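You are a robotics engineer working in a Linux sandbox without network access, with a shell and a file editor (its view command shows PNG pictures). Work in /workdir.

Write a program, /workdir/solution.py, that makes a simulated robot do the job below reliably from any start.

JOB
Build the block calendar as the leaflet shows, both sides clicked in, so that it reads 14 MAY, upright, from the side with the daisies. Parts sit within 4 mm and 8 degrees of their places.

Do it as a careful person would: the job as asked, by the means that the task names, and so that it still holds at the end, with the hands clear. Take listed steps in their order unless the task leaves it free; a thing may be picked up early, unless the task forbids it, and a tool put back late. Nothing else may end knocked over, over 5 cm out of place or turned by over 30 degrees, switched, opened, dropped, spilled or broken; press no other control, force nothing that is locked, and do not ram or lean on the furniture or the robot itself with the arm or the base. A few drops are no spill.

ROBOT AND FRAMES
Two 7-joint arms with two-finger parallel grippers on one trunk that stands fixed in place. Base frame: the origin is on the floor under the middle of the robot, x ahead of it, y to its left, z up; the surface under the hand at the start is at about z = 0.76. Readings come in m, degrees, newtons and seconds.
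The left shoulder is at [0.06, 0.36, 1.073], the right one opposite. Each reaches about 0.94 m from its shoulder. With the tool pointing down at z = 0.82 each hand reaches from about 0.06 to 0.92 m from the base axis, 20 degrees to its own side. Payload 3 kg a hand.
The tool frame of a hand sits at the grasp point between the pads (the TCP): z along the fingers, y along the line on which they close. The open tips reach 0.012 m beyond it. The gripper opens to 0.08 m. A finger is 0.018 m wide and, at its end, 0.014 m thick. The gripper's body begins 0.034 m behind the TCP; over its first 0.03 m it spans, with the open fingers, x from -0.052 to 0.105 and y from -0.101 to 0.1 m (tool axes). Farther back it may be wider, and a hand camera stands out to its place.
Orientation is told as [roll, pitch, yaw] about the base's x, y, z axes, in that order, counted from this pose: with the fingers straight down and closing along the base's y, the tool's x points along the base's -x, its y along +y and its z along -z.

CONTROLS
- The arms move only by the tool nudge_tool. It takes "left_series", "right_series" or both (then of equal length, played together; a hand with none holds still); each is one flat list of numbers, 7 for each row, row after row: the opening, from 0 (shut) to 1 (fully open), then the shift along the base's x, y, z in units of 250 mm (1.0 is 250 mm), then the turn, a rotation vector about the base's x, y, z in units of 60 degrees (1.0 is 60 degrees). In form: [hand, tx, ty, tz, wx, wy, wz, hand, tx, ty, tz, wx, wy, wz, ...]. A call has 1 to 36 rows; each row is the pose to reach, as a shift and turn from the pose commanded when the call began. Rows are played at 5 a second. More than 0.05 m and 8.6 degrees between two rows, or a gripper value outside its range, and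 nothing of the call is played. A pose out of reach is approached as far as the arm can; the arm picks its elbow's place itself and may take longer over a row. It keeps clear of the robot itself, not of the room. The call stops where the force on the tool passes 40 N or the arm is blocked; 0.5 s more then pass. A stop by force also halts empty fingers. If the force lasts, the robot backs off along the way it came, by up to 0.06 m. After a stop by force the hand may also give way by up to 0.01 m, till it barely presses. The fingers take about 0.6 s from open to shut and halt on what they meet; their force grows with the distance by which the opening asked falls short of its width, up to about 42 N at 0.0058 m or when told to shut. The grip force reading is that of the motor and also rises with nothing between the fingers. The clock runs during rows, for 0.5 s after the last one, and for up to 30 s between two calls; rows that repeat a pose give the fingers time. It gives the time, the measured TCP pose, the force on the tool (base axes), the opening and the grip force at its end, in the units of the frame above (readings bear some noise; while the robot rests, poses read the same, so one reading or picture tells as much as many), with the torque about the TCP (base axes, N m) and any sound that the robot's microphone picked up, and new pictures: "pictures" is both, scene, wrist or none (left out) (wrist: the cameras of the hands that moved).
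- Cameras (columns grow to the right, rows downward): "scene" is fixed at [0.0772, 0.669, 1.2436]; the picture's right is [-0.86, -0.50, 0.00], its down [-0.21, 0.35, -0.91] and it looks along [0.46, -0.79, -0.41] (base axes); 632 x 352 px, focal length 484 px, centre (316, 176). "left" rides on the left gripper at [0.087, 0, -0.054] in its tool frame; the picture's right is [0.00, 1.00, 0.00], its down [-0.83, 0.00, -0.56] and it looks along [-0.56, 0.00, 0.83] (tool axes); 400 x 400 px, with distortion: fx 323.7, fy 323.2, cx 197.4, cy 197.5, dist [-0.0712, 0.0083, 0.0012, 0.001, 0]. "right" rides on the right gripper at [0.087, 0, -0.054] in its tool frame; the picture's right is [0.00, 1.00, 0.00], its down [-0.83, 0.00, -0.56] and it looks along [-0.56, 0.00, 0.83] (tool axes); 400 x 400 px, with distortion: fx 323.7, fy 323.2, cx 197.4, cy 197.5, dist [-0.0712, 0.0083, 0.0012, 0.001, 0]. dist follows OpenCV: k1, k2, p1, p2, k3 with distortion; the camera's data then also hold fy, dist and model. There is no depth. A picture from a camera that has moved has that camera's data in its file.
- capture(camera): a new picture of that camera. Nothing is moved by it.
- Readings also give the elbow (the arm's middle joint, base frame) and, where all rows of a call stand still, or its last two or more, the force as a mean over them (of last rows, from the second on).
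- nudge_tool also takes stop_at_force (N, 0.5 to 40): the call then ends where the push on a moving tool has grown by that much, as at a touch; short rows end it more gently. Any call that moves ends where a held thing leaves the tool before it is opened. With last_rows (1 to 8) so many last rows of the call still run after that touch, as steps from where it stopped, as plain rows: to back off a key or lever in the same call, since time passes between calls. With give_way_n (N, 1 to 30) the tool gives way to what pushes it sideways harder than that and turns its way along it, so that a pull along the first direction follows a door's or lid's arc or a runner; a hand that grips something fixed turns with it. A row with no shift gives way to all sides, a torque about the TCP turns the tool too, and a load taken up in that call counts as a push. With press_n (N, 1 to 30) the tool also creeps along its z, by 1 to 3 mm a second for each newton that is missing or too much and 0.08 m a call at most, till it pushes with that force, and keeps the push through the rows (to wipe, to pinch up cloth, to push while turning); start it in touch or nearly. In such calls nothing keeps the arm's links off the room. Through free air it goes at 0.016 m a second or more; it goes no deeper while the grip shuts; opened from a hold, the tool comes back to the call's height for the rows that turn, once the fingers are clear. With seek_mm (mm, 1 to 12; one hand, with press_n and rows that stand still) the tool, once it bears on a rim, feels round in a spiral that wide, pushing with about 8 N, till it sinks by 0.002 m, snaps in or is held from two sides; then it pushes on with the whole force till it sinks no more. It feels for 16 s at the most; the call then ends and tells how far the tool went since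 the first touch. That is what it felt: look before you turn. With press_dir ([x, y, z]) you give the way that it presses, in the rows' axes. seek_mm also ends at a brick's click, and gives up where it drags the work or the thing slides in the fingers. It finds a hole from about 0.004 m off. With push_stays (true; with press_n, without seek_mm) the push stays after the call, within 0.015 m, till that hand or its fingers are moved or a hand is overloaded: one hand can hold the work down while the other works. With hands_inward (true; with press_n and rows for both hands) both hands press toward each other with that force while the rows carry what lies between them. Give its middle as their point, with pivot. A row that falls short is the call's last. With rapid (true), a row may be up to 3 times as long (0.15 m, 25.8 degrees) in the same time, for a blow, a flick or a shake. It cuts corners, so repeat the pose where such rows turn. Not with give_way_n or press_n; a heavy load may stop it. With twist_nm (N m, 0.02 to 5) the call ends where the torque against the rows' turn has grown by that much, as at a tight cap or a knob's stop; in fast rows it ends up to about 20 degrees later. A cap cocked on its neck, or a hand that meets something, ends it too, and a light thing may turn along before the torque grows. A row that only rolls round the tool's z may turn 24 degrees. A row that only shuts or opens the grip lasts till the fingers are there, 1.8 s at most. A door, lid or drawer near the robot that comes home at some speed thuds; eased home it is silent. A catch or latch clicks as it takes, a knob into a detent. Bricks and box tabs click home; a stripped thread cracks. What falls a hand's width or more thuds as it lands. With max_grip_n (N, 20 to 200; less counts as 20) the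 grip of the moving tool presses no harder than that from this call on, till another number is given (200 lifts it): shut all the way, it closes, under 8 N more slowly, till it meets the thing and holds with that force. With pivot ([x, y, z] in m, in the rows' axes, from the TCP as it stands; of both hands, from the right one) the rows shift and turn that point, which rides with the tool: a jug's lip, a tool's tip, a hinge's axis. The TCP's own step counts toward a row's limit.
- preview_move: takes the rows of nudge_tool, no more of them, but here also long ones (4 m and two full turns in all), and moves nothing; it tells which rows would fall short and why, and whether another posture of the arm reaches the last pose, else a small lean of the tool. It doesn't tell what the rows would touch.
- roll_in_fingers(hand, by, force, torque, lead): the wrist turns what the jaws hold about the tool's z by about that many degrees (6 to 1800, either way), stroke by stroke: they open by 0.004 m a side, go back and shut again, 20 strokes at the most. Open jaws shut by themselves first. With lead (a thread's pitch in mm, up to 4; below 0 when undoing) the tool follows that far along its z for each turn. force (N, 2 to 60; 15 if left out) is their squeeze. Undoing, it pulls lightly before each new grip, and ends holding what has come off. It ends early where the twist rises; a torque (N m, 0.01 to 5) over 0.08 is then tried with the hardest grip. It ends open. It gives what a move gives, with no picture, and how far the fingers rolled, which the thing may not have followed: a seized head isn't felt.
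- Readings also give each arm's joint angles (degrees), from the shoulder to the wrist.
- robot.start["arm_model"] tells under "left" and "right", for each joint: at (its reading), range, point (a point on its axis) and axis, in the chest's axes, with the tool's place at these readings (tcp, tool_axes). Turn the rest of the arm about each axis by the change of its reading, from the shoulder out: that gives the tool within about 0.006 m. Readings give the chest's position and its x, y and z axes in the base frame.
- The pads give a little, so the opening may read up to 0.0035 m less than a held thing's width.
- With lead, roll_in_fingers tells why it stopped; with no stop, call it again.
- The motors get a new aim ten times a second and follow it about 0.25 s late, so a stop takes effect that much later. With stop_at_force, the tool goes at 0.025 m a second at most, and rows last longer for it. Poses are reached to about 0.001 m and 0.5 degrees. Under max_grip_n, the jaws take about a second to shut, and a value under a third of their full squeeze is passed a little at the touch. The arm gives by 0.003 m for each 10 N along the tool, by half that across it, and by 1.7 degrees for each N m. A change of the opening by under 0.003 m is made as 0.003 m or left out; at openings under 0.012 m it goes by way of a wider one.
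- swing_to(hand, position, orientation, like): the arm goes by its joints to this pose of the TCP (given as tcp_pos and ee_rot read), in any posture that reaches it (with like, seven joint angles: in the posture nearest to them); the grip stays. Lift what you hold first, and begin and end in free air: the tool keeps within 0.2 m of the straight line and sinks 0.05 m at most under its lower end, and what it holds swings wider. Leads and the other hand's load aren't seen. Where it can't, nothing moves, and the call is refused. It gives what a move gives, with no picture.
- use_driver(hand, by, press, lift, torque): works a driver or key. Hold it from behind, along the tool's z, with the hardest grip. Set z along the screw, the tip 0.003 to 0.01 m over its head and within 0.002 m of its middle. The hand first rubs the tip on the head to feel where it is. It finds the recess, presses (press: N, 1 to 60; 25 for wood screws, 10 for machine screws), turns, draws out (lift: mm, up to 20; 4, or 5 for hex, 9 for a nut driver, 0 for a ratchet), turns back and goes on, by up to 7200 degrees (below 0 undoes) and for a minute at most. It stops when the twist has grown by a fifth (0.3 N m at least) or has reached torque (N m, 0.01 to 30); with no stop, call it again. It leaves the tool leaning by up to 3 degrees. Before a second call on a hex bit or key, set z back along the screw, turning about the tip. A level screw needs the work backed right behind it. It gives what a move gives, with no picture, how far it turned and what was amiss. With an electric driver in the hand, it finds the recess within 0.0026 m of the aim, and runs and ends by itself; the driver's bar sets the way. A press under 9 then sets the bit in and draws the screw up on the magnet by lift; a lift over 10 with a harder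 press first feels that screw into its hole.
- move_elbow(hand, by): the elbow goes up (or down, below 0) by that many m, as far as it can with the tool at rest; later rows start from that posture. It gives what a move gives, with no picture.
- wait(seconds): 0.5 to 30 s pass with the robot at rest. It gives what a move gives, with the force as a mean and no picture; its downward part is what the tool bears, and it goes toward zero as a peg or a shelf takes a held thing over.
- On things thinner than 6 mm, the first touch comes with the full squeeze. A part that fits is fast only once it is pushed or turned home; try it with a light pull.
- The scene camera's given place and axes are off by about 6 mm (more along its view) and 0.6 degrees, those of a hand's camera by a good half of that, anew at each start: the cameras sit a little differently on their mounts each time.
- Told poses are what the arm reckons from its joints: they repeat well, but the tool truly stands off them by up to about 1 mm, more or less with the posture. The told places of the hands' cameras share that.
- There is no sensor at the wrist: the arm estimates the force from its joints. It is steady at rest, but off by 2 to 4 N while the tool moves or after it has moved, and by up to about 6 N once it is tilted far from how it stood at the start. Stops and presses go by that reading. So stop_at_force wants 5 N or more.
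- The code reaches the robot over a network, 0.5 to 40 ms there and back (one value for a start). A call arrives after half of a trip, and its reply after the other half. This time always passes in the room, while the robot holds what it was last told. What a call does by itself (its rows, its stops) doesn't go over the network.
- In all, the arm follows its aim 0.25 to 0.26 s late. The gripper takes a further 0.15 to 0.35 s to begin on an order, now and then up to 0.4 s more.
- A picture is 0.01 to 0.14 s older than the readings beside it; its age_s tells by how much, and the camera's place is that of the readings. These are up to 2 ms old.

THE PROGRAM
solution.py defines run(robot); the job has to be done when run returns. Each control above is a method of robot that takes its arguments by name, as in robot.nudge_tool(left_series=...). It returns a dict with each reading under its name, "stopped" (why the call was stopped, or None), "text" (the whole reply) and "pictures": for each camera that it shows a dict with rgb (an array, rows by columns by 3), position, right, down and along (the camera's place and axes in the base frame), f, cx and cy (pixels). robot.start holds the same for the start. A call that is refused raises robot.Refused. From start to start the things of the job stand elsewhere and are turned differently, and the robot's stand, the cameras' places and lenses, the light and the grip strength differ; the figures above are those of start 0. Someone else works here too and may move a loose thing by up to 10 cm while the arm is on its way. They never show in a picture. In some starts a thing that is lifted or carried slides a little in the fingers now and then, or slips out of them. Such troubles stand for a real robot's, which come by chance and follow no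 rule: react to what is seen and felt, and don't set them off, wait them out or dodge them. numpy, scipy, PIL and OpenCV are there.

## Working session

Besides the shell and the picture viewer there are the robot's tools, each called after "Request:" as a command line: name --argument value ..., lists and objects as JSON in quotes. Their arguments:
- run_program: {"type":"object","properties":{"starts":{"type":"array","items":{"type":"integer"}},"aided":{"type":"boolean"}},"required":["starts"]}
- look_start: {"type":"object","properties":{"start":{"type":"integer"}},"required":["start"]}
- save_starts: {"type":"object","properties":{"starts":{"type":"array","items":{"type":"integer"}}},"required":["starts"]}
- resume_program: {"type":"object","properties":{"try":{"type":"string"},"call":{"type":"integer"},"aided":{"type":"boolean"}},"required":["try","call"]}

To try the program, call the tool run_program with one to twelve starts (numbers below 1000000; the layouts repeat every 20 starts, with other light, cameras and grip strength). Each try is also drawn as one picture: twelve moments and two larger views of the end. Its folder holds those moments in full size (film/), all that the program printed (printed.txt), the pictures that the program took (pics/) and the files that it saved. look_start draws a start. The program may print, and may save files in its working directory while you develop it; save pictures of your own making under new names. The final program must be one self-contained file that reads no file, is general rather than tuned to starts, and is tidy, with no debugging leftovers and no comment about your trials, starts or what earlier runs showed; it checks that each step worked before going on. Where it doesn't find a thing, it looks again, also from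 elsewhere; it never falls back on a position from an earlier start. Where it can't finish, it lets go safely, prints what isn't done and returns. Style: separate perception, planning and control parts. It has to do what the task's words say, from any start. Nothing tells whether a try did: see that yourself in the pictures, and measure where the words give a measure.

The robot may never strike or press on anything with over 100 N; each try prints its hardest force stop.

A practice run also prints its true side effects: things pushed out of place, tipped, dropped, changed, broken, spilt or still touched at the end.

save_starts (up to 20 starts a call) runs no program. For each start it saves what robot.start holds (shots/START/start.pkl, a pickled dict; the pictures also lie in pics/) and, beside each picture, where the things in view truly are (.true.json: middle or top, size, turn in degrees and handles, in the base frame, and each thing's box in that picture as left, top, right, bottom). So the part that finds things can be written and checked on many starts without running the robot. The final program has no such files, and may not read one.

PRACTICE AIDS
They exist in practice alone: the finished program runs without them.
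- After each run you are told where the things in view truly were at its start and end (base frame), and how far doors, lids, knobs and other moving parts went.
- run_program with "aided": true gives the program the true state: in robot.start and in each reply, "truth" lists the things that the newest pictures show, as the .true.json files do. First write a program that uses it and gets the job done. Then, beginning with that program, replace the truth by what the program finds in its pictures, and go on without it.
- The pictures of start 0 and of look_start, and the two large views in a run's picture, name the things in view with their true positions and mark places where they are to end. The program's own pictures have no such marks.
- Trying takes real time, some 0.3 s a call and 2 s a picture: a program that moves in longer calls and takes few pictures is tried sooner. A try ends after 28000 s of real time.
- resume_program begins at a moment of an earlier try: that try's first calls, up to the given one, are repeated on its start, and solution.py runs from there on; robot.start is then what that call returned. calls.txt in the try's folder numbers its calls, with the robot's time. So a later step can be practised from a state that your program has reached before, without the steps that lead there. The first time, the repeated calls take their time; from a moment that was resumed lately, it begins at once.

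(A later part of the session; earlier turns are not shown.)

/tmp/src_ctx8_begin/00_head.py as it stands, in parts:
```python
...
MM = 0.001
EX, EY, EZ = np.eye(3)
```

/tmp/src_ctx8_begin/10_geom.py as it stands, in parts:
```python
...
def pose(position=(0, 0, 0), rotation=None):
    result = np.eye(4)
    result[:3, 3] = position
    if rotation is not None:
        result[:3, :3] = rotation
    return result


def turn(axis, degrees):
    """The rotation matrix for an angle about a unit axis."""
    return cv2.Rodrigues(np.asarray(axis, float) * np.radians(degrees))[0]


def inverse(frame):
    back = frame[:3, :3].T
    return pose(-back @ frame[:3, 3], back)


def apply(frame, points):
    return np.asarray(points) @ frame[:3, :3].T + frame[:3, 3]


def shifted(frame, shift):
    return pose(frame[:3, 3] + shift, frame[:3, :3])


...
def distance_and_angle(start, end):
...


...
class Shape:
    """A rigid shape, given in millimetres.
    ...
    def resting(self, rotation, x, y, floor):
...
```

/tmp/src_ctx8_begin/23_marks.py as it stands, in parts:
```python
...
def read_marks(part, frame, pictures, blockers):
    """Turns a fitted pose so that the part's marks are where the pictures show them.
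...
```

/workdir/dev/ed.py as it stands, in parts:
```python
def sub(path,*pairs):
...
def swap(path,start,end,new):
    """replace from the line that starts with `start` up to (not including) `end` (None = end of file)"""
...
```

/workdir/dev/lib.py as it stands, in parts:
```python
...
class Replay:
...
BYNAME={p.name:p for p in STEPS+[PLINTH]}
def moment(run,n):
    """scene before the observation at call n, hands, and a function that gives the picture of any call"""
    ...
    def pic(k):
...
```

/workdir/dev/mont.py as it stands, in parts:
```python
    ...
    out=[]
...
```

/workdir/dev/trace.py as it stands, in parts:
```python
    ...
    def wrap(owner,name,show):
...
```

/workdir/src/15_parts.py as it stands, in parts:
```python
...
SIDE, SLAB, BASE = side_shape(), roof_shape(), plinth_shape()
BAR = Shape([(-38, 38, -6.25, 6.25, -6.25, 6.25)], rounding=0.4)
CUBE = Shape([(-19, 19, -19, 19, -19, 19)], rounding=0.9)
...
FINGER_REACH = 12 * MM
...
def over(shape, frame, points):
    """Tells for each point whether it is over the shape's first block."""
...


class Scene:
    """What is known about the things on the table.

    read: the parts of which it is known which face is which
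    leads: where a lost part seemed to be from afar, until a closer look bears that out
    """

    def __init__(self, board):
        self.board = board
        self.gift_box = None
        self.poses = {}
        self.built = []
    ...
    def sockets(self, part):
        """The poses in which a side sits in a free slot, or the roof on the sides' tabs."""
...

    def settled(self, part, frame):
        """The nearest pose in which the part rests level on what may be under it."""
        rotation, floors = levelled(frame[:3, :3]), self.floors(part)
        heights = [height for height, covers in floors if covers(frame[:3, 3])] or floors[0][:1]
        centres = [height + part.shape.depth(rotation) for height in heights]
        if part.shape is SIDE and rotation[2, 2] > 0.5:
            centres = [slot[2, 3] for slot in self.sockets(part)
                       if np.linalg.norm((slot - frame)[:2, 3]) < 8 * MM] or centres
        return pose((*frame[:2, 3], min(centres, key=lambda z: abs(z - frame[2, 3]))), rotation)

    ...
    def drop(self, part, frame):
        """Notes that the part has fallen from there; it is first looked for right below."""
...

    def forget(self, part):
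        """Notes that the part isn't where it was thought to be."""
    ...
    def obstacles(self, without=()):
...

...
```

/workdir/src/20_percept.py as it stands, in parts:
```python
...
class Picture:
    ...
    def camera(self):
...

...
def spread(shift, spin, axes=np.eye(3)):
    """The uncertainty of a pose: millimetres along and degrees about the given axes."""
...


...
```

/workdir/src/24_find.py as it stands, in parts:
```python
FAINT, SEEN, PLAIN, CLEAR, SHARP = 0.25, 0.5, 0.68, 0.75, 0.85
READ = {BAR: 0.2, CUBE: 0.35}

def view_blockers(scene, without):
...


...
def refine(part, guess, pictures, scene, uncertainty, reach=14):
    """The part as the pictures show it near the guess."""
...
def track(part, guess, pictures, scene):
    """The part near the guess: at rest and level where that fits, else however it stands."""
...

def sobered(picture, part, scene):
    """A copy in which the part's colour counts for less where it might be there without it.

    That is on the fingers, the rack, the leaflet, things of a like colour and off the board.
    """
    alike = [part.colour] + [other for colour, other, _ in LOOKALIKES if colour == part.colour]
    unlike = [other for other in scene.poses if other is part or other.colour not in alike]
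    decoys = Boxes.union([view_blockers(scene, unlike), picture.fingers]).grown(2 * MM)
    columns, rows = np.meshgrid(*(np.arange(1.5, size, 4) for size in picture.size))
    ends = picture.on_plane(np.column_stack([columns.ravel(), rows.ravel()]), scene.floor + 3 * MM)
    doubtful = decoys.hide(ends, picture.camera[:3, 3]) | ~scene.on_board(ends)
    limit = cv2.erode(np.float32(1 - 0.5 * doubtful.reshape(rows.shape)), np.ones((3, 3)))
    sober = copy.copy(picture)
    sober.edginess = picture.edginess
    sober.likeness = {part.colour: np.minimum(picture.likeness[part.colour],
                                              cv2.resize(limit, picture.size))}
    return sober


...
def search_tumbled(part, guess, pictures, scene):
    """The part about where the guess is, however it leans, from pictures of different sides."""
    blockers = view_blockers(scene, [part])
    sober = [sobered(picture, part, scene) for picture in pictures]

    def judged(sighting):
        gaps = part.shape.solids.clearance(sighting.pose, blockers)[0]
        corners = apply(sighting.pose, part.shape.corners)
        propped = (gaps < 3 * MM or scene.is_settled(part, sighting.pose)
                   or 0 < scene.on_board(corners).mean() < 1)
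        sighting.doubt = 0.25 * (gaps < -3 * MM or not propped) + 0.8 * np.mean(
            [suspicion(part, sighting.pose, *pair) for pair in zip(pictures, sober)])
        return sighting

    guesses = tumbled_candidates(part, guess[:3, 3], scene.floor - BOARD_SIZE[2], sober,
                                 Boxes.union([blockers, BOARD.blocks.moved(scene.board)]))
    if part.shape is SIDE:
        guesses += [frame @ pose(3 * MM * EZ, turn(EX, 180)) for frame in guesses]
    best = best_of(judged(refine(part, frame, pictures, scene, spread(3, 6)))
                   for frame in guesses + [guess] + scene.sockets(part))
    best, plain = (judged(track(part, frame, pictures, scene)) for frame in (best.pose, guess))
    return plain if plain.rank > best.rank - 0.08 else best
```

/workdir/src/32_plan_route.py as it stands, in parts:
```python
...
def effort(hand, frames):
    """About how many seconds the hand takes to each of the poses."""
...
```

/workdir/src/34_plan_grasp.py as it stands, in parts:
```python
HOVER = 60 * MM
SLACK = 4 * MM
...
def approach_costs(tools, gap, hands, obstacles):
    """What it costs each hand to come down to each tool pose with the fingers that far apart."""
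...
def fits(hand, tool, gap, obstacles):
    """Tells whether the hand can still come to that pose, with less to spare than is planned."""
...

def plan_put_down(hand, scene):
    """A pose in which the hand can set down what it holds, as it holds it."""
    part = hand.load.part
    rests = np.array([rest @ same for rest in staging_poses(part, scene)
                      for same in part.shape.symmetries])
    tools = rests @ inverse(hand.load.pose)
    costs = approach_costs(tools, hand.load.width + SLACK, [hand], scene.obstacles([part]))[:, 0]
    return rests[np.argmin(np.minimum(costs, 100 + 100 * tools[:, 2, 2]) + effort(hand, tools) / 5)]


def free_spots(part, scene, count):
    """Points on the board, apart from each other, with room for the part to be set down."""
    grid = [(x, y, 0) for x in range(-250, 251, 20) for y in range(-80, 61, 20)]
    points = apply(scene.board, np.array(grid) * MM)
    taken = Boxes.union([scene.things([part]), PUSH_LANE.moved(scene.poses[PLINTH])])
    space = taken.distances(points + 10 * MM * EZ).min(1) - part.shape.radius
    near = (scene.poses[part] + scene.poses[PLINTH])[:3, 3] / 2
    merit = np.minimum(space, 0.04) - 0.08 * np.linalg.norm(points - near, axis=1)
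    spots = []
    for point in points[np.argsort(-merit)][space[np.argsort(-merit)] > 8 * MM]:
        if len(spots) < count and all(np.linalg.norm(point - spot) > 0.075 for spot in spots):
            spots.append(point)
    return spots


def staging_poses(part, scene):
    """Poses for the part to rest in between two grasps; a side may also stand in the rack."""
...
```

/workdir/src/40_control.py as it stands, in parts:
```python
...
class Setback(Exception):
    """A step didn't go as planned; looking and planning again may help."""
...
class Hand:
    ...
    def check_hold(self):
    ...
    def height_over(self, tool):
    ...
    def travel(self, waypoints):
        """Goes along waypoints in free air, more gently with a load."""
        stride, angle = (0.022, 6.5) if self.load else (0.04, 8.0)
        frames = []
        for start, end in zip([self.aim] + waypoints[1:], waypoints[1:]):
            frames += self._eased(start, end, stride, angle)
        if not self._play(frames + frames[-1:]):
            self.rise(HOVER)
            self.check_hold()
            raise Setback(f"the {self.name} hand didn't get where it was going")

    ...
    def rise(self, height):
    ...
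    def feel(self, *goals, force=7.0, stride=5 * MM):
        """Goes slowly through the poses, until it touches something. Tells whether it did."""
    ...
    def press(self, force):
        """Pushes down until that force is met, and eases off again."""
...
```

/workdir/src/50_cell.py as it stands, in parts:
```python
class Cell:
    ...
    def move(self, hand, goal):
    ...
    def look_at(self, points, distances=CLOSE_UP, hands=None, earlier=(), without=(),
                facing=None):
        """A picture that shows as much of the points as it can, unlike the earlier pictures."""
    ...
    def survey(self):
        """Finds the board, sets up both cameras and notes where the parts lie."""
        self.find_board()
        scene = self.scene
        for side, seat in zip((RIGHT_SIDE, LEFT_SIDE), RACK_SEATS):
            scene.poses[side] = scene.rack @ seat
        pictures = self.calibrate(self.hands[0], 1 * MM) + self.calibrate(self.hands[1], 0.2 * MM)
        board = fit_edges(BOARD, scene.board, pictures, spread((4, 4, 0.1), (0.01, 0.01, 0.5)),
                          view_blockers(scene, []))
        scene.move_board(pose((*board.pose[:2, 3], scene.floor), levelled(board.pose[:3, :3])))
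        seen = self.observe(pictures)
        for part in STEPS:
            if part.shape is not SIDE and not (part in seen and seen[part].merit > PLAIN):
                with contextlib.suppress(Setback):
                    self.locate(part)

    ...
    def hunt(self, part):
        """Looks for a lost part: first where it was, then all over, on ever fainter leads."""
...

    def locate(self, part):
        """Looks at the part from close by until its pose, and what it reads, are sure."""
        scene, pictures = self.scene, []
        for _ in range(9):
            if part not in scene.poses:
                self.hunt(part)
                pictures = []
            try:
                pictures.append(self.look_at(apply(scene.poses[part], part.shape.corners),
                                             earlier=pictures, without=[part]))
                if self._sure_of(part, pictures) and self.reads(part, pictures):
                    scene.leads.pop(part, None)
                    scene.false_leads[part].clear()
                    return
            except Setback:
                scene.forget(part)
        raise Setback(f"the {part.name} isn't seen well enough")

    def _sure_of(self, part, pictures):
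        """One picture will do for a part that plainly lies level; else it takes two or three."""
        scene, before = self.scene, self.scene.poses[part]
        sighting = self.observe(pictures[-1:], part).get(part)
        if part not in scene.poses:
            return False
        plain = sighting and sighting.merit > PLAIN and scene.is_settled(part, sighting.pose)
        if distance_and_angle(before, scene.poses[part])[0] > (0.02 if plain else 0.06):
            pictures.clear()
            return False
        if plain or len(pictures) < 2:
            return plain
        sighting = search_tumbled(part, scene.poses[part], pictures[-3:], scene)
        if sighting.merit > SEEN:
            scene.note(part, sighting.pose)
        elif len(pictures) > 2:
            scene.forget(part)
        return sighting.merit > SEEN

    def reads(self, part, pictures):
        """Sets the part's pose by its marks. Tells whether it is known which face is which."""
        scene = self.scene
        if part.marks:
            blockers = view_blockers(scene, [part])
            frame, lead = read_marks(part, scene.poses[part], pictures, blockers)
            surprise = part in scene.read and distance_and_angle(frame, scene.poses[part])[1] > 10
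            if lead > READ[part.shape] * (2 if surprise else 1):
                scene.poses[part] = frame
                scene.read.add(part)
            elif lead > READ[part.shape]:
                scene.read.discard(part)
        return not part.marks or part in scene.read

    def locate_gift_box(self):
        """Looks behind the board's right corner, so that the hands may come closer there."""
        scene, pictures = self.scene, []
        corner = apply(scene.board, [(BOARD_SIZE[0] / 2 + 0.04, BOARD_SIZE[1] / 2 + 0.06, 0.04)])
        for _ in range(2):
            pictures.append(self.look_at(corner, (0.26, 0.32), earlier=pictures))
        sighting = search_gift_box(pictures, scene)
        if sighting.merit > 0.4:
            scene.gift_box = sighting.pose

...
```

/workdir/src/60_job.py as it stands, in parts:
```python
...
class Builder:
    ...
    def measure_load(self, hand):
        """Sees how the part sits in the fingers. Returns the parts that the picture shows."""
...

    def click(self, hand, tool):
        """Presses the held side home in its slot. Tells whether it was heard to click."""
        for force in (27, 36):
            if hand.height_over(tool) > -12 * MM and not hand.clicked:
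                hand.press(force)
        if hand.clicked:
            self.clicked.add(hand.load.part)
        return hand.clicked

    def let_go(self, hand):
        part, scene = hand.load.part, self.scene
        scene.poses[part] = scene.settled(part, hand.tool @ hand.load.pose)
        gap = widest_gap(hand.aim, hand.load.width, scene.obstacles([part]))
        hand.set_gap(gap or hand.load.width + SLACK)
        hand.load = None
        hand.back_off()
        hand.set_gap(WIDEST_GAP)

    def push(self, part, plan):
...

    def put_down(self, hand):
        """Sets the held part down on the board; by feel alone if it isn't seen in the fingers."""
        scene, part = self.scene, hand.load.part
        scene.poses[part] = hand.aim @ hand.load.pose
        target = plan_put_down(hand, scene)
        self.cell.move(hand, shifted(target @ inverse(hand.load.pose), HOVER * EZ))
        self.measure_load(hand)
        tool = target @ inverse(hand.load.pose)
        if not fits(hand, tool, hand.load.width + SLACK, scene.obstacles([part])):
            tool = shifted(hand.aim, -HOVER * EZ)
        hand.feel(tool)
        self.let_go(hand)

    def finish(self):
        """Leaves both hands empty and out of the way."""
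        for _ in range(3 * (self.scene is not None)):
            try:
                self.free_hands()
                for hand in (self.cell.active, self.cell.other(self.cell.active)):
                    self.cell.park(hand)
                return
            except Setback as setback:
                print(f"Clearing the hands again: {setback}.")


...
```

```bash
cd /workdir; cp -r src /tmp/src_ctx9_begin; cat dev/ed.py; cat dev/trace.py | head -70; ls runs/*/scenes.pkl | wc -l; grep -c "search_tumbled .* side" runs/*/trace.txt | grep -v ":0"; ls runs/0{27,28,29,33,34,38}*/scenes.pkl 2>/dev/null | tr '\n' ' '
```

```text
def sub(path,*pairs):
    path='/workdir/src/'+[f for f in __import__('os').listdir('/workdir/src') if f.startswith(path)][0] if not path.startswith(('/','dev')) else path
    s=open(path).read()
    for a,b in zip(pairs[::2],pairs[1::2]):
        assert s.count(a)==1,(path,s.count(a),a[:70])
        s=s.replace(a,b)
    open(path,'w').write(s)
def swap(path,start,end,new):
    """replace from the line that starts with `start` up to (not including) `end` (None = end of file)"""
    path='/workdir/src/'+[f for f in __import__('os').listdir('/workdir/src') if f.startswith(path)][0]
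    s=open(path).read(); assert s.count(start)==1,(path,s.count(start),start); i=s.index(start); j=len(s) if end is None else s.index(end,i+1)
    open(path,'w').write(s[:i]+new+s[j:])
_run=run
def _f(tw): return ' '.join('%.1f'%v for v in np.r_[tw[:3]*1000,np.degrees(tw[3:])])
def run(robot):
    replay=type(robot).__name__=='Replay'
    if not replay: robot=LogRobot(robot)
    out=open('trace.txt' if not replay else '/tmp/trace.txt','w')
    import builtins
    def P(*a): builtins.print('[%d %.0fs]'%(robot.n,robot.t),*a,file=out,flush=True)
    globals()['TRACE']=P
    import builtins
    def pr(*a):
        P('>>',*a)
        if 'is in its place' not in a[0] and 'Trying' not in a[0]: builtins.print('[%d]'%robot.n,*a)
    globals()['print']=pr
    def wrap(owner,name,show):
        old=getattr(owner,name) if not isinstance(owner,dict) else owner[name]
        def new(*a,**k):
            r=old(*a,**k); s=show(r,*a,**k)
            if s: P(name,s)
            return r
        if isinstance(owner,dict): owner[name]=new
        else: setattr(owner,name,new)
    g=globals(); S=lambda s:'s%.2f c%.2f v%.2f n%.0f'%(s.support,s.colour,s.in_view,s.length)
    wrap(g,'track',lambda r,p,guess,*a: r.in_view>.3 and (p is g.get('WANTED') or r.in_view>.8 and r.merit<.6) and '%s %s d %s'%(p.name,S(r),_f(twist_between(guess,r.pose))))
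    wrap(g,'search_calendar',lambda r,pic,sc:'%s d %s'%(S(r),_f(twist_between(sc.poses[PLINTH],r.pose))))
    wrap(g,'search_gift_box',lambda r,pics,sc:'%s at %s'%(S(r),r.pose is not None and (r.pose[:3,3].round(4),heading(r.pose[:,0]))))
    wrap(g,'track_calendar',lambda r,guess,pics,sc,*a: r.in_view>.3 and not a and '%s d %s'%(S(r),_f(twist_between(sc.poses[PLINTH],r.pose))))
    wrap(g,'track_load',lambda r,p,guess,pic,sc:'%s %s d(tool) %s'%(p.name,S(r),_f(twist_between(inverse(pic.tool)@guess,inverse(pic.tool)@r.pose))))
    wrap(g,'search',lambda r,p,*a: r.merit>.25 and '%s %s dbt%.2f at %s'%(p.name,S(r),r.doubt,r.pose[:3,3].round(3)))
    wrap(g,'search_tumbled',lambda r,p,guess,pics,sc:'%s %s dbt%.2f n=%d at %s tilt %.0f d %s'%(p.name,S(r),r.doubt,len(pics),r.pose[:3,3].round(3),tilt(r.pose),_f(twist_between(guess,least_turned(r.pose@p.shape.symmetries,guess)))))
    wrap(Hand,'unwind',lambda r,h:'%s q %s'%(h.name,h.reply[h.name+'_joint angles']))
    wrap(Cell,'hunt',lambda r,c,p:'%s lead %s'%(p.name,c.scene.poses[p][:3,3].round(3)))
    wrap(g,'read_marks',lambda r,p,f,*a:'%s lead %.2f turned %.0f'%(p.name,r[1],distance_and_angle(f,r[0])[1]))
    wrap(Mount,'calibrate',lambda r,m,*a:'%s %s'%(r is not None,_f(twist_between(np.eye(4),m.correction))))
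    wrap(Builder,'sits',lambda r,b,p,*a:'%s %s off %s'%(p.name,r,_f(b.scene.misplacement(p))))
    wrap(Hand,'feel',lambda r,h,*a,**k:'%s %s z %.4f err %s F %s %s'%(h.name,r,h.tool[2,3],_f(twist_between(a[-1],h.tool)),h.reply[h.name+'_force'],h.reply.get('heard','')))
    wrap(Hand,'seek',lambda r,h,*a,**k:'%s %s z %.4f F %s %s %s'%(a,k,h.tool[2,3],h.reply[h.name+'_force'],h.reply.get('heard',''),(h.reply['stopped'] or '')[:90]))
    wrap(Hand,'_call',lambda r,h,fr,**k:(not r) and 'press_n' not in k and 'was asked' not in str(h.reply['stopped']) and '%s %s | %s q %s'%(h.name,(h.reply['stopped'] or 'short')[:110],_f(twist_between(fr[-1],h.tool)),h.reply[h.name+'_joint angles']))
    wrap(Hand,'set_gap',lambda r,h,gap: (gap==0 or h.reply[h.name+'_grasp_force']>15) and '%s %.1f %.0fN q %s'%(h.name,h.gap*1000,h.reply[h.name+'_grasp_force'],np.round(h.reply[h.name+'_joint angles'])))
    oldo=Cell.observe
    snaps=open('scenes.pkl' if not replay else '/tmp/scenes.pkl','wb')
    def observe(c,pics,wanted=None):
        sc=c.scene; _pickle.dump((robot.n,sc.board,{p.name:f for p,f in sc.poses.items()},[p.name for p in sc.built],[p.name for p in sc.read],[h.mount.correction for h in c.hands],sc.gift_box,[h.load and (h.load.part.name,h.load.pose,h.load.width) for h in c.hands]),snaps); snaps.flush()
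        g['WANTED']=wanted; return oldo(c,pics,wanted)
    Cell.observe=observe
    wrap(Builder,'looks_wrong',lambda r,b,p,pics: '%s %s %s'%(p.name,r,[round(mark_evidence(p.shape,b.scene.poses[p],m,q,view_blockers(b.scene,[p])),2) for m in p.marks[:1] for q in pics]))
    oldp=Builder.push
    def push(b,part,plan):
        P('PUSH',part.name,plan.hand.name,'gap %.0f'%(plan.gap*1000),plan.start[:3,3].round(3),'tilt %.0f'%np.degrees(np.arccos(-plan.start[2,2])),((plan.end-plan.start)[:3,3]*1000).round(0)); return oldp(b,part,plan)
    Builder.push=push
    old=Builder.transfer
    def transfer(b,part,options):
        if options:
            t=options[0]; d=lambda T:'%s yaw %.0f tilt %.0f'%(T[:3,3].round(3),np.degrees(tool_yaw(T)),np.degrees(np.arccos(-T[2,2])))
            P('TRANSFER',part.name,t.hand.name,'w%.0f'%(t.width*1000),(t.grasp[:3,3]*1000).round(0),d(b.scene.poses[part]@t.grasp),'->',d(t.target@t.grasp),t.final)
        return old(b,part,options)
    Builder.transfer=transfer
    oldi=Builder.__init__
    def init(b,r): oldi(b,r); g['BUILDER']=b
    Builder.__init__=init
    _run(robot)
85
runs/027_start9/trace.txt:1
runs/028_start11/trace.txt:19
runs/028_start17/trace.txt:18
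runs/028_start5/trace.txt:3
runs/029_start21/trace.txt:32
runs/029_start22/trace.txt:18
runs/029_start24/trace.txt:3
runs/029_start26/trace.txt:42
runs/029_start28/trace.txt:3
runs/033_start21/trace.txt:1
runs/033_start25/trace.txt:1
runs/033_start32/trace.txt:13
runs/034_start32/trace.txt:16
runs/038_start44/trace.txt:4
runs/041_start62/trace.txt:1
runs/027_start11/scenes.pkl runs/027_start14/scenes.pkl runs/027_start15/scenes.pkl runs/027_start16/scenes.pkl runs/027_start17/scenes.pkl runs/027_start9/scenes.pkl runs/028_start11/scenes.pkl runs/028_start17/scenes.pkl runs/028_start5/scenes.pkl runs/028_start7/scenes.pkl runs/029_start21/scenes.pkl runs/029_start22/scenes.pkl runs/029_start23/scenes.pkl runs/029_start24/scenes.pkl runs/029_start26/scenes.pkl runs/029_start28/scenes.pkl runs/033_start21/scenes.pkl runs/033_start22/scenes.pkl runs/033_start25/scenes.pkl runs/033_start26/scenes.pkl runs/033_start30/scenes.pkl runs/033_start32/scenes.pkl runs/034_start32/scenes.pkl runs/038_start40/scenes.pkl runs/038_start41/scenes.pkl runs/038_start42/scenes.pkl runs/038_start43/scenes.pkl runs/038_start44/scenes.pkl runs/038_start48/scenes.pkl runs/038_start50/scenes.pkl runs/038_start52/scenes.pkl runs/038_start53/scenes.pkl runs/038_start58/scenes.pkl 
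```

```bash
cd /workdir; cat > /tmp/e1.py <<'E'
exec(open('/workdir/dev/ed.py').read())
sub('24_find','''def sobered(picture''','''def read_ends(part, frame, pictures, scene):
    """Turns a side's fitted pose so that its longer tab is where the pictures show it.

    Returns that pose and its lead: how many pieces of edge fewer it leaves unexplained.
    """
    def fitted(guess):
        sighting = refine(part, guess, pictures, scene, spread(1.5, 2), 10)
        return sighting.length * (1 - sighting.support) if sighting.length else 99.0, sighting.pose

    kept, turned = (min((fitted(frame @ way @ pose(shift * MM * EZ)) for shift in shifts),
                        key=lambda pair: pair[0])
                    for way, shifts in ((np.eye(4), (0, 3, -3)),
                                        (pose(rotation=turn(EX, 180)), (0, 3, -3))))
    return (frame if kept[0] < turned[0] else turned[1]), abs(kept[0] - turned[0])


def sobered(picture''')
E
python3 /tmp/e1.py; cat > dev/v_ends.py <<'E'
exec(open('/workdir/dev/lib.py').read())
import re
for run in sorted(glob.glob('runs/'+sys.argv[1])):
    if not os.path.exists(run+'/scenes.pkl'): continue
    f=open(run+'/scenes.pkl','rb'); S=[]
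    try:
        while True: S.append(pickle.load(f))
    except EOFError: pass
    if len(S[0])<8: continue
    ns={}
    for l in open(run+'/trace.txt'):
        m=re.match(r'\[(\d+) .*?\] track (left side|right side) s([\d.]+) c([\d.]+)',l)
        if m and float(m[3])>.6 and float(m[4])>.6: ns[int(m[1])]=m[2]
    out=[]
    try: sc,H,pic=moment(os.path.basename(run),S[-1][0])
    except Exception as e: print(run,e); continue
    for n,name in ns.items():
        later=[s for s in S if s[0]>n]
        if not later: continue
        s=later[0]; now=[q for q in S if q[0]==n]
        if not now or name not in s[2]: continue
        sc=Scene(s[1]); sc.poses={BYNAME[k]:v for k,v in s[2].items()}; sc.built=[BYNAME[k] for k in s[3]]; sc.gift_box=s[6]
        for h,c in zip(H,s[5]): h.mount.correction=c
        part=BYNAME[name]
        try: p=pic(n)
        except IndexError: continue
        best=None
        for fr in (s[2][name],now[-1][2].get(name)):
            if fr is None: continue
            sc.poses[part]=fr; t=track(part,fr,[p],sc)
            if best is None or t.merit>best.merit: best=t
        if best.merit<.6: continue
        sc.poses[part]=best.pose
        fr,lead=read_ends(part,best.pose,[p],sc)
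        out.append('%d%s:%+.1f'%(n,'u' if best.pose[2,2]>.9 else 'd' if best.pose[2,2]<-.9 else 'L',lead*(1 if fr is best.pose else -1)))
    print(os.path.basename(run),' '.join(out),flush=True)
E
(python3 dev/v_ends.py '04[01]*' > /tmp/o1.txt 2>&1 &  python3 dev/v_ends.py '0[23][3489]*' > /tmp/o2.txt 2>&1; wait); cat /tmp/o1.txt /tmp/o2.txt | cut -c1-700
```

```text
040_start45 47u:-1.6 49u:+1.1 67u:-0.4 69u:-0.9 71u:-0.7 92u:-0.0
040_start52 47u:-0.6 51u:+1.0 68u:-0.9 70u:-0.0 72u:+1.3 89u:-1.3
040_start55 45u:-1.0 49u:+0.9 67u:-0.0 69u:-0.8 71u:+0.4 88u:-0.0
040_start63 45u:-0.7 49u:-0.0 66u:-0.8 68u:-1.7 70u:-1.0 87u:-0.8
040_start64 45u:-1.2 49u:+0.4 65u:-0.0 67u:+0.8 69u:+1.1 86u:-0.8
040_start66 45u:-1.1 49u:+0.9 66u:-1.2 68u:-0.9 70u:-0.1 87u:-0.0
040_start70 45u:-1.1 47u:+1.0 64u:+1.0 66u:-0.8 70u:+0.0 86u:-0.1
040_start72 45u:-0.9 49u:-0.4 67u:-1.3 69u:-0.9 71u:+1.1 88u:-0.6
040_start77 49u:-1.1 53u:+0.6 71u:-0.9 73u:-1.7 75u:+1.0 92u:+0.0
040_start79 45u:-0.5 49u:-0.4 66u:-1.3 68u:-0.8 70u:+0.4 87u:-0.0
041_start60 67u:-0.9 90u:-0.0 93u:+0.6 111u:-0.8 113u:+0.7 116u:+0.0 133u:-1.3
041_start61 49u:-1.3 53u:+0.9 69u:-0.1 73u:+0.4 75u:+0.9 92u:-0.2
041_start62 45u:-1.3 49u:+0.5 67u:+2.3 69u:-0.9 71u:-0.6 82L:-0.9 84L:-2.2 86L:-6.4 103u:-1.4 106u:-2.3
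041_start65 47u:-1.0 49u:-0.1 66u:+0.0 68u:-1.3 70u:-1.2 87u:-1.3
041_start67 49u:+0.5 53u:-1.1 69u:+0.0 71u:-0.8 73u:-0.5 90u:-1.7
041_start68 45u:-1.1 67u:-0.6 70u:-0.1 91u:+2.2 95u:+0.6 108u:-0.1 111u:-0.0 113u:+0.9 129u:+1.8
041_start69 45u:-1.2 49u:+1.8 66u:-0.2 68u:-0.8 70u:-0.1 87u:-0.7
041_start71 45u:-1.3 49u:+0.6 67u:-0.3 69u:-0.0 72u:+1.0 89u:-0.2
041_start73 45u:-1.3 49u:+0.9 65u:+0.3 67u:-0.8 69u:+1.0 85u:-0.1
041_start74 45u:-0.2 49u:+0.9 66u:-1.2 68u:-0.7 70u:+0.3 87u:+0.0
041_start76 45u:+0.2 49u:+1.1 66u:-0.0 68u:-1.8 70u:-0.6 87u:+0.8
041_start78 45u:+1.3 67u:-1.7 69u:+0.1 86u:-0.9 88u:-0.0 90u:+1.1 107u:+0.1
024_start0 45u:-1.1 67u:+5.4 88u:+0.6 90u:+0.0 107u:-0.0 109u:-1.1 131L:+0.2 191L:+0.1 193L:+1.1 196L:-0.3 217L:-0.3
024_start10 49u:-1.3 51u:+0.2 67u:-0.0 69u:-0.8 73u:+1.5 91u:+1.1
024_start12 45u:-0.5 49u:-2.1 66u:-1.0 68u:+0.0 70u:+0.0 88u:-1.7
024_start13 45u:-1.1 49u:+0.0 66u:-0.0 68u:-1.5 70u:+0.5 86u:-1.0
024_start18 45u:-1.1 67u:+0.1 69u:+1.1 87u:-1.2 89u:-0.7 91u:+0.1 108u:-1.3
024_start8 63u:-0.2 83u:+2.6 85u:+0.8 101u:+1.4 104u:-1.3 108u:+1.4 124u:+0.1
028_start11 45u:-1.3 49u:-0.1 69u:-0.0 71u:+2.1 74u:+0.9 151L:-0.1 167L:+0.1 182u:+3.3 185u:+1.2 202u:-1.3
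028_start17 45u:-1.1 49u:+1.9 66u:-0.0 68u:-0.7 70u:-1.0 150L:+1.1 160L:+0.8 163L:-0.2 165L:+0.0 166L:+0.0 171L:-0.0 205u:+2.3 209u:+0.9 236u:+0.0
028_start5 47u:+0.1 49u:+1.1 64L:+2.8 66L:+4.7 81L:+5.6 83L:+5.8 98L:+5.1 100L:+10.6 121u:-1.1 123u:+3.8 125u:-1.1 134u:+0.6 136u:+2.9 147L:+0.2 150L:+1.8 154u:+3.4 157u:+1.0 178u:-0.2
028_start7 45u:+2.9 49u:+1.0 65u:-0.9 67u:-0.9 69u:+0.0 81u:-0.0 83u:+5.6 85u:+1.2 101u:+0.5
029_start21 45u:-1.2 49u:+1.1 112L:+0.8 133L:-0.0 219u:+1.6 226L:-0.1 249L:+0.9 255L:+1.3 269L:+1.5 343L:+0.7 347L:+0.5 398u:-1.2 403u:+1.0 430u:-0.7 432u:-1.1 435u:-0.0 447u:+1.9 449u:+1.1 465u:+0.7
029_start22 45u:-1.3 49u:+0.4 62u:+0.9 64u:-0.7 66u:+1.1 85u:+2.3 87u:-1.2 90u:-0.1 135L:-0.2 149L:-1.4 167L:+0.0 171L:+0.1 190L:-0.2 222L:-0.2 223L:+0.9 224L:+0.4 225L:-0.3 226L:+0.3 227L:-0.5
029_start23 49u:+3.3 53u:+0.7 67u:-0.8 70u:-1.1 85u:+1.2 88u:-0.8 90u:-0.0 104L:+3.0 106L:+2.4 128L:+3.0 131L:+3.5 138L:+2.6 140L:+3.5 147L:+3.2 149L:+4.3 159L:+2.6 160L:+2.2 167L:+3.1 168L:+3.2 169L:+3.1 170L:+3.2 171L:+3.2 172L:+3.2 173L:+3.2
029_start24 49u:-1.2 53u:+1.2 68L:+1.1 88L:+2.0 91L:+3.8 109u:-1.0 111u:-1.2 113u:+0.4 134u:-0.5 137u:+1.6 154u:+0.4
029_start26 49u:-1.1 53u:+0.5 121L:-0.3 197L:+0.1 213L:-0.7 271L:+0.1 276L:-0.4 308L:+0.0 309L:+1.1 311L:-0.1 312L:-0.7 332L:-0.3 333L:-0.1 335L:-0.8
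029_start28 45u:-1.2 64u:-1.3 85u:-1.9 87u:-0.7 104u:-0.0 106u:-1.3 110u:+1.9 137L:+2.0 139L:+0.9 157u:-0.0
033_start21 45u:-1.2 49u:+0.9 65u:+1.1 67u:-0.9 69u:+1.0 87L:+0.5 94L:+2.9 95L:+2.3 96L:+2.7 97L:+2.3 98L:+1.8 99L:+1.8 100L:+2.5 101L:+1.9 102L:+2.7 103L:+1.6 104L:+2.3
033_start22 45u:-1.3 49u:-0.9 61u:+1.0 64u:+0.3 83u:+2.7 85u:-1.3 88u:-1.1 106u:-0.1
033_start25 47u:-0.9 49u:+0.0 66u:-0.4 68u:+0.6 70u:+1.0 86u:+4.8 89u:+2.0 106u:+0.7
033_start26 49u:-1.0 53u:+1.7 70u:-0.6 72u:-0.9 74u:+0.2 86u:-1.3 89u:+2.2 106u:-1.1
033_start30 53u:+0.9 72u:+1.7 74u:-0.9 78u:+0.3 94u:+0.5
033_start32 49u:-1.2 53u:-0.2 68L:+2.6 76L:+4.2 78L:+3.8 79L:+3.3 81L:+2.4 82L:+2.1 84L:+3.0 85L:+3.0 87L:+4.7 88L:+3.8 90L:+3.0 91L:+2.6 93L:+5.2 94L:+6.7 96L:+3.0 97L:+2.6 99L:+4.0 100L:+5.0 102L:+3.0 103L:+2.6 105L:+4.9 106L:+5.8 108L:+2.7 109L:+2.5
034_start32 5L:+2.9 7L:+3.0 26L:+5.7 28u:-0.0 30u:-1.8 32u:+0.6 49u:-1.3 51L:+2.5 53L:+1.3 61L:+2.6 63L:+2.5 65L:+5.7 76L:+5.1 78L:+6.5 94L:+5.3 97L:+0.9 125L:+7.1 127L:+5.9 131L:+3.5 156L:+3.4 158L:+3.6 160L:+3.5 180u:-0.1 184u:+0.9 216u:+0.1 227u:+1.1 229u:+3.2 231u:+0.9 243L:+0.0 251u:+2.3 264u:-0.8 266u:+3.0 279u:-1.7 281u:+0.7 294u:-1.7 296u:+0.4 305u:-0.6 307u:+2.3 319u:+1.4 321u:+0.6 332d:+0.8 334L:+0.4
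038_start40 45u:+0.2 67u:-0.2 90u:+2.3 93u:+1.1 113u:+0.0 115u:-0.9 118u:+1.1 135u:-0.3
038_start41 45u:-1.3 49u:+1.1 66u:-0.5 68u:-0.0 70u:-0.1 87u:-1.1
038_start42 49u:-1.1 53u:+0.0 71u:+2.3 73u:-0.1 75u:-0.1 92u:-0.3
038_start43 49u:-1.3 53u:-1.1 72u:-0.9 74u:-0.0 76u:-0.7 93u:-0.9
038_start44 45u:+0.4 49u:+0.9 73u:+0.6 75u:+0.4 86L:-0.5 88L:-0.5 90L:+3.0 94L:+6.9 114u:+1.8 116u:+1.2 129u:-1.8 131L:+0.3 133L:-0.9 144L:+0.9 148L:-0.8 164L:+3.1 165L:+3.9 168L:+1.4 184u:-0.6 187u:-1.1 200u:+2.7
038_start48 45u:-1.3 67u:-0.7 70u:+1.1 88u:-1.1 90u:+0.1 102u:+0.1 105u:-1.3 109u:+1.5 125u:-0.2
038_start50 45u:-1.1 47u:+0.8 67u:+0.2 69u:-0.9 73u:-0.4 89u:-1.0
038_start52 45u:-0.3 49u:+1.3 66u:-1.3 68u:-0.0 70u:+3.0 87u:-1.8
038_start53 45u:-1.2 49u:+0.4 65u:-0.0 67u:-0.0 69u:+2.0 86u:-0.0
038_start58 45u:-1.3 67u:-0.0 69u:+0.6 87u:-1.3 89u:-0.9 91u:+0.6 108u:-0.1
039_start45 47u:+0.9 49u:+1.4 66u:+0.3 68u:-0.4 70u:+0.4 87u:-1.3
039_start46 45u:-1.2 49u:+0.0 68u:+0.8 70u:-0.8 72u:+0.1 89u:-0.1
039_start47 45u:-1.1 49u:+0.2 65u:+1.0 67u:-0.0 69u:+0.0 85u:-0.6
039_start49 45u:+0.4 49u:+0.4 67u:+3.0 69u:-0.0 71u:-0.0 88u:-1.3
039_start51 45u:-1.1 49u:+0.2 66u:-0.2 68u:-0.0 71u:+1.1 89u:-1.3
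039_start52 45u:-0.6 49u:-1.1 66u:-1.3 68u:-0.9 70u:+1.0 87u:-1.0
039_start54 45u:+2.9 49u:+1.1 70u:-0.4 72u:-0.5 74u:+1.0 92u:-0.7
039_start55 45u:-1.0 49u:-1.0 66u:-0.0 68u:-0.2 70u:+0.1 87u:+0.5
039_start56 45u:-0.4 49u:-1.0 66u:-0.9 68u:-0.9 70u:-0.1 87u:-1.3
039_start57 45u:-0.0 49u:+2.0 66u:-0.0 68u:-0.0 70u:+2.0 87u:-1.2
039_start59 45u:-0.0 49u:+1.1 69u:-1.1 71u:+1.5 73u:-0.1 91u:-1.5
039_start72 45u:-1.2 49u:+0.0 67u:-1.1 69u:-0.8 71u:+1.0 88u:-0.9
```

```bash
cd /workdir; cat > /tmp/a.py <<'E'
import sys,glob,pickle,collections
C=collections.Counter()
for run in sorted(glob.glob('runs/0[234]*')):
    try: f=open(run+'/log.pkl','rb')
    except: continue
    pickle.load(f); seq=[]
    try:
        while True:
            name,n,k,rep=pickle.load(f)
            if name=='nudge_tool' and isinstance(rep,dict):
                h='left' if 'left_series' in k else 'right'
                s=k.get('stop_at_force'); hd=rep.get('heard')
                if s in(27,36) or (hd and 'snap' in str(hd)): seq.append('%d:%s%s@%.4f'%(n,s,'*' if hd else '',rep[h+'_tcp_pos'][2])); C[s,bool(hd)]+=1
    except Exception: pass
    if any(':36' in s for s in seq): print(run,' '.join(seq)[:300])
print(C)
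E
python3 /tmp/a.py
```

```text
runs/028_start17 59:27*@0.8356 229:27@0.8529 230:36*@0.8344
runs/029_start21 371:27@0.8025 372:36@0.7964 382:27@0.7967 383:36@0.7964 423:27*@0.8237 459:27*@0.8250
runs/041_start62 60:27*@0.8350 112:27@0.8353 113:36@0.8351 119:27@0.8351 120:36@0.8348 126:27@0.8349 127:36@0.8342 133:27@0.8344 134:36@0.8342 153:27@0.8363 154:36@0.8362
Counter({(27, True): 153, (27, False): 10, (36, False): 7, (12, True): 4, (18, True): 2, (7.0, True): 2, (36, True): 1, (5, True): 1})
```

```bash
cd /workdir; cat > /tmp/e1.py <<'E'
exec(open('/workdir/dev/ed.py').read())
swap('24_find','def read_ends(','def sobered(picture','''def read_ends(part, frame, pictures, scene):
    """Turns a side's fitted pose so that its longer tab is where the pictures show it.

    Returns that pose and its lead: how many pieces of edge fewer it leaves unexplained.
    """
    def unexplained(sighting):
        return sighting.length * (1 - sighting.support) if sighting.length else 99.0

    kept, turned = (min((refine(part, way @ pose(shift * MM * EZ), pictures, scene,
                                spread(1.5, 2), 10) for shift in (0, 3, -3)), key=unexplained)
                    for way in (frame, frame @ OTHER_END_UP))
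    lead = unexplained(kept) - unexplained(turned)
    return (turned.pose if lead > 0 else frame), abs(lead)


''')
sub('24_find','READ = {BAR: 0.2, CUBE: 0.35}','READ = {BAR: 0.2, CUBE: 0.35, SIDE: 2.5}',
'guesses += [frame @ pose(3 * MM * EZ, turn(EX, 180)) for frame in guesses]','guesses += [frame @ OTHER_END_UP for frame in guesses]')
sub('15_parts','''BAR = Shape([(-38''','''OTHER_END_UP = pose(3 * MM * EZ, turn(EX, 180))
BAR = Shape([(-38''',
'''        if part.shape is SIDE and rotation[2, 2] > 0.5:
            centres = [slot[2, 3] for slot in self.sockets(part)
''','''        if part.shape is SIDE and abs(rotation[2, 2]) > 0.5:
            centres = [slot[2, 3] + 2 * MM * (rotation[2, 2] < 0) for slot in self.sockets(part)
''',
'read: the parts of which it is known which face is which','read: the parts of which it is known which face or end is which')
sub('50_cell','''            scene.poses[side] = scene.rack @ seat
''','''            scene.poses[side] = scene.rack @ seat
            scene.read.add(side)
''')
swap('50_cell','    def locate(self, part):','    def _sure_of(','''    def locate(self, part):
        """Looks at the part from close by until its pose, and what it reads, are sure."""
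        scene, pictures, facing = self.scene, [], None
        for _ in range(9):
            if part not in scene.poses:
                self.hunt(part)
                pictures, facing = [], None
            try:
                pictures.append(self.look_at(apply(scene.poses[part], part.shape.corners),
                                             earlier=pictures, without=[part], facing=facing))
                if not self._sure_of(part, pictures):
                    facing = None
                elif self.reads(part, pictures) or facing is not None:
                    scene.leads.pop(part, None)
                    scene.false_leads[part].clear()
                    return
                elif part.shape is SIDE:
                    broad = scene.poses[part][:3, 0]
                    facing = -broad * np.sign(broad @ pictures[-1].camera[:3, 2])
            except Setback:
                scene.forget(part)
        raise Setback(f"the {part.name} isn't seen well enough")

''')
swap('50_cell','    def reads(self, part','    def locate_gift_box','''    def reads(self, part, pictures):
        """Sets the part's pose by its marks or tabs. Tells whether it is known which is which."""
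        scene, before, known = self.scene, self.scene.poses[part], part in self.scene.read
        if part.marks:
            frame, lead = read_marks(part, before, pictures, view_blockers(scene, [part]))
        elif part.shape is SIDE and not known:
            frame, lead = read_ends(part, before, pictures[-3:], scene)
        else:
            return True
        surprise = known and distance_and_angle(frame, before)[1] > 10
        if lead > READ[part.shape] * (2 if surprise else 1):
            scene.poses[part] = frame
            scene.read.add(part)
        elif lead > READ[part.shape]:
            scene.read.discard(part)
        return part in scene.read

''')
swap('60_job','    def click(self','    def let_go','''    def click(self, hand, tool):
        """Presses the held side home in its slot. Tells whether it was heard to click.

        One that is all the way down and still doesn't click is taken to be upside down.
        """
        part = hand.load.part
        for force in (27, 36):
            if hand.height_over(tool) > -12 * MM and not hand.clicked:
                hand.press(force)
        if hand.clicked:
            self.clicked.add(part)
        elif abs(hand.height_over(tool)) < 3.5 * MM:
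            self.let_go(hand)
            self.scene.drop(part, self.scene.poses[part] @ OTHER_END_UP)
            raise Setback(f"the {part.name} doesn't click in")
        return hand.clicked

''')
swap('60_job','    def put_down(self','    def finish','''    def put_down(self, hand):
        """Sets the held part down on the board, or by feel right below if there is no way."""
        scene, part = self.scene, hand.load.part
        scene.poses[part] = hand.aim @ hand.load.pose
        for target in plan_put_down(hand, scene):
            try:
                self.cell.move(hand, shifted(target @ inverse(hand.load.pose), HOVER * EZ))
            except Setback:
                hand.check_hold()
                continue
            self.measure_load(hand)
            tool = target @ inverse(hand.load.pose)
            if fits(hand, tool, hand.load.width + SLACK, scene.obstacles([part])):
                break
        else:
            tool = pose((*hand.aim[:2, 3], scene.floor + FINGER_REACH), hand.aim[:3, :3])
        hand.feel(tool)
        self.let_go(hand)

''')
swap('34_plan','def plan_put_down','def free_spots','''def plan_put_down(hand, scene, count=3):
    """The best poses in which the hand can set down what it holds, as it holds it.

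    Where none can be reached in which the part would stay, it may also tip over.
    """
    part, held = hand.load.part, scene.poses[hand.load.part][:3, :3]
    steady = [rest @ same for rest in staging_poses(part, scene) for same in part.shape.symmetries]
    rests = np.array(steady + [
        part.shape.resting(turn(EZ, angle) @ held, *spot[:2], scene.floor)
        for spot in free_spots(part, scene, 4) for angle in range(0, 360, 45)]).reshape(-1, 4, 4)
    tools = rests @ inverse(hand.load.pose)
    costs = (approach_costs(tools, hand.load.width + SLACK, [hand], scene.obstacles([part]))[:, 0]
             + effort(hand, tools) / 5 + 20 * (np.arange(len(rests)) >= len(steady)))
    return rests[[index for index in np.argsort(costs)[:count] if np.isfinite(costs[index])]]


''')
sub('40_control','''            self.rise(HOVER)
            self.check_hold()
''','''            if self.reply["stopped"]:
                self.rise(HOVER)
            self.check_hold()
''')
sub('dev/trace.py',"""    wrap(Mount,'calibrate'""","""    wrap(g,'read_ends',lambda r,p,f,*a:'%s lead %.2f turned %.0f'%(p.name,r[1],distance_and_angle(f,r[0])[1]))
    wrap(Mount,'calibrate'""")
E
python3 /tmp/e1.py; awk 'length>100' src/*.py; cat dev/mkr.sh dev/resume.py dev/x_stop.py /tmp/until.py
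```

```text
cd /workdir; echo "RESUME=('$1',$2)" > /tmp/res_cfg.py; shift; shift; python3 dev/build.py dev/logrobot.py /tmp/res_cfg.py dev/resume.py "$@" dev/trace.py; python3 -c "import ast;ast.parse(open('/workdir/solution.py').read())"
def _resume_cell(c,robot):
    """dev only: takes up the logged scene of RESUME=(run, call)"""
    run_,n=RESUME; f=open('/workdir/runs/%s/log.pkl'%run_,'rb'); st=_pickle.load(f); last=st
    try:
        while True:
            name,k,kw,rep=_pickle.load(f)
            if k<=n and isinstance(rep,dict) and 'left_tcp_pos' in rep: last=rep
    except EOFError: pass
    import glob
    for r in sorted(glob.glob('/workdir/runs/*_'+run_.split('_')[1]+'/log.pkl'))[::-1]:
        if len(st['pictures'])<3:
            try: st=_pickle.load(open(r,'rb'))
            except EOFError: pass
    class S: start=st
    c.hands=[Hand(S,h) for h in('left','right')]
    f=open('/workdir/runs/%s/scenes.pkl'%run_,'rb'); best=None
    try:
        while True:
            s=_pickle.load(f)
            if s[0]>n: break
            best=s
    except EOFError: pass
    B={p.name:p for p in STEPS+[PLINTH]}
    sc=Scene(best[1]); sc.poses={B[k]:v for k,v in best[2].items()}; sc.built=[B[k] for k in best[3]]; sc.read={B[k] for k in best[4]}; sc.gift_box=best[6]
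    for h,co,l in zip(c.hands,best[5],best[7]):
        h.robot=robot; h._note(last); h.aim=h.tool; h.opening=min(h.gap,WIDEST_GAP); h.mount.correction=co; h.mount.slack=1.5*MM; h.load=l and Load(B[l[0]],l[1],l[2])
        if l: h.opening=0.
    c.scene=sc; c.active=min(c.hands,key=lambda h:abs(abs(h.tool[1,3]))); c.calendar_strayed=False
Cell.__init__=_resume_cell
Cell.survey=lambda c:None
_bi=Builder.__init__
def _binit(b,r): _bi(b,r); b.clicked={p for p in b.scene.built if p.shape is SIDE}
Builder.__init__=_binit
_xm=Builder.missing
Builder.missing=lambda b:[p for p in _xm(b) if p in UNTIL]
Builder.inspect=lambda b:True
UNTIL=[RIGHT_SIDE,LEFT_SIDE]
```

```bash
cd /workdir; sh dev/mkr.sh 041_start62 82 /tmp/until.py dev/x_stop.py; sed -n 80,84p runs/041_start62/calls.txt
```

```text
80 166.3 s nudge_tool
81 167.3 s nudge_tool
82 167.3 s capture
83 171.6 s nudge_tool
84 171.6 s capture
```

Request:
resume_program --try "041_start62" --call 82 --aided true

```text
start 62: the program ran to its end; ended at 298 s after 61 calls; force stops 0; side effects: none; picture: runs/042_start62/film.png
truly, at the start (base frame, m): green month bar middle [0.749, -0.284, 0.772], turned 83.0 degrees; orange month bar middle [0.573, -0.041, 0.772], turned -29.0 degrees; yellow month bar middle [0.572, -0.196, 0.772], turned 115.0 degrees; pink date cube middle [0.632, -0.149, 0.785], turned 95.0 degrees; blue date cube middle [0.596, 0.227, 0.785], turned -105.0 degrees; calendar roof middle [0.581, -0.336, 0.771], turned -2.0 degrees; calendar side middle [0.715, 0.183, 0.809], turned -90.0 degrees; calendar side middle [0.715, 0.137, 0.809], turned -90.0 degrees; teal work board middle [0.645, -0.04, 0.77], turned -90.0 degrees; calendar plinth middle [0.677, -0.04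, 0.78], turned -90.0 degrees; long marker cap middle [0.871, 0.282, 0.775], turned 83.0 degrees; calendar leaflet middle [0.876, -0.041, 0.893], turned -90.0 degrees
truly, at the end (base frame, m): green month bar middle [0.749, -0.284, 0.772], turned 83.0 degrees; orange month bar middle [0.573, -0.041, 0.772], turned -29.0 degrees; yellow month bar middle [0.572, -0.196, 0.772], turned 115.0 degrees; pink date cube middle [0.632, -0.149, 0.785], turned 95.0 degrees; blue date cube middle [0.596, 0.227, 0.785], turned -105.0 degrees; calendar roof middle [0.581, -0.336, 0.771], turned -2.0 degrees; calendar side middle [0.686, 0.003, 0.811], turned -90.0 degrees; calendar side middle [0.686, -0.082, 0.811], turned -90.0 degrees
truly, parts that move: lemon print bag clip lever turns from 0 (shut) to 20 (open) degrees: -0 at the start, -0 to -0 on the way, -0 at the end; top right drawer cabinet drawer slides from 0 (shut) to 315 (open) mm: 0 at the start, 0 to 0 on the way, 0 at the end; grey floral bag clip lever turns from 0 (shut) to 20 (open) degrees: -0 at the start, -0 to -0 on the way, -0 at the end; embosser lever turns from -22 (shut) to 2 (open) degrees: -22 at the start, -22 to -22 on the way, -22 at the end
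[60] The calendar is built and reads 14 MAY.
```

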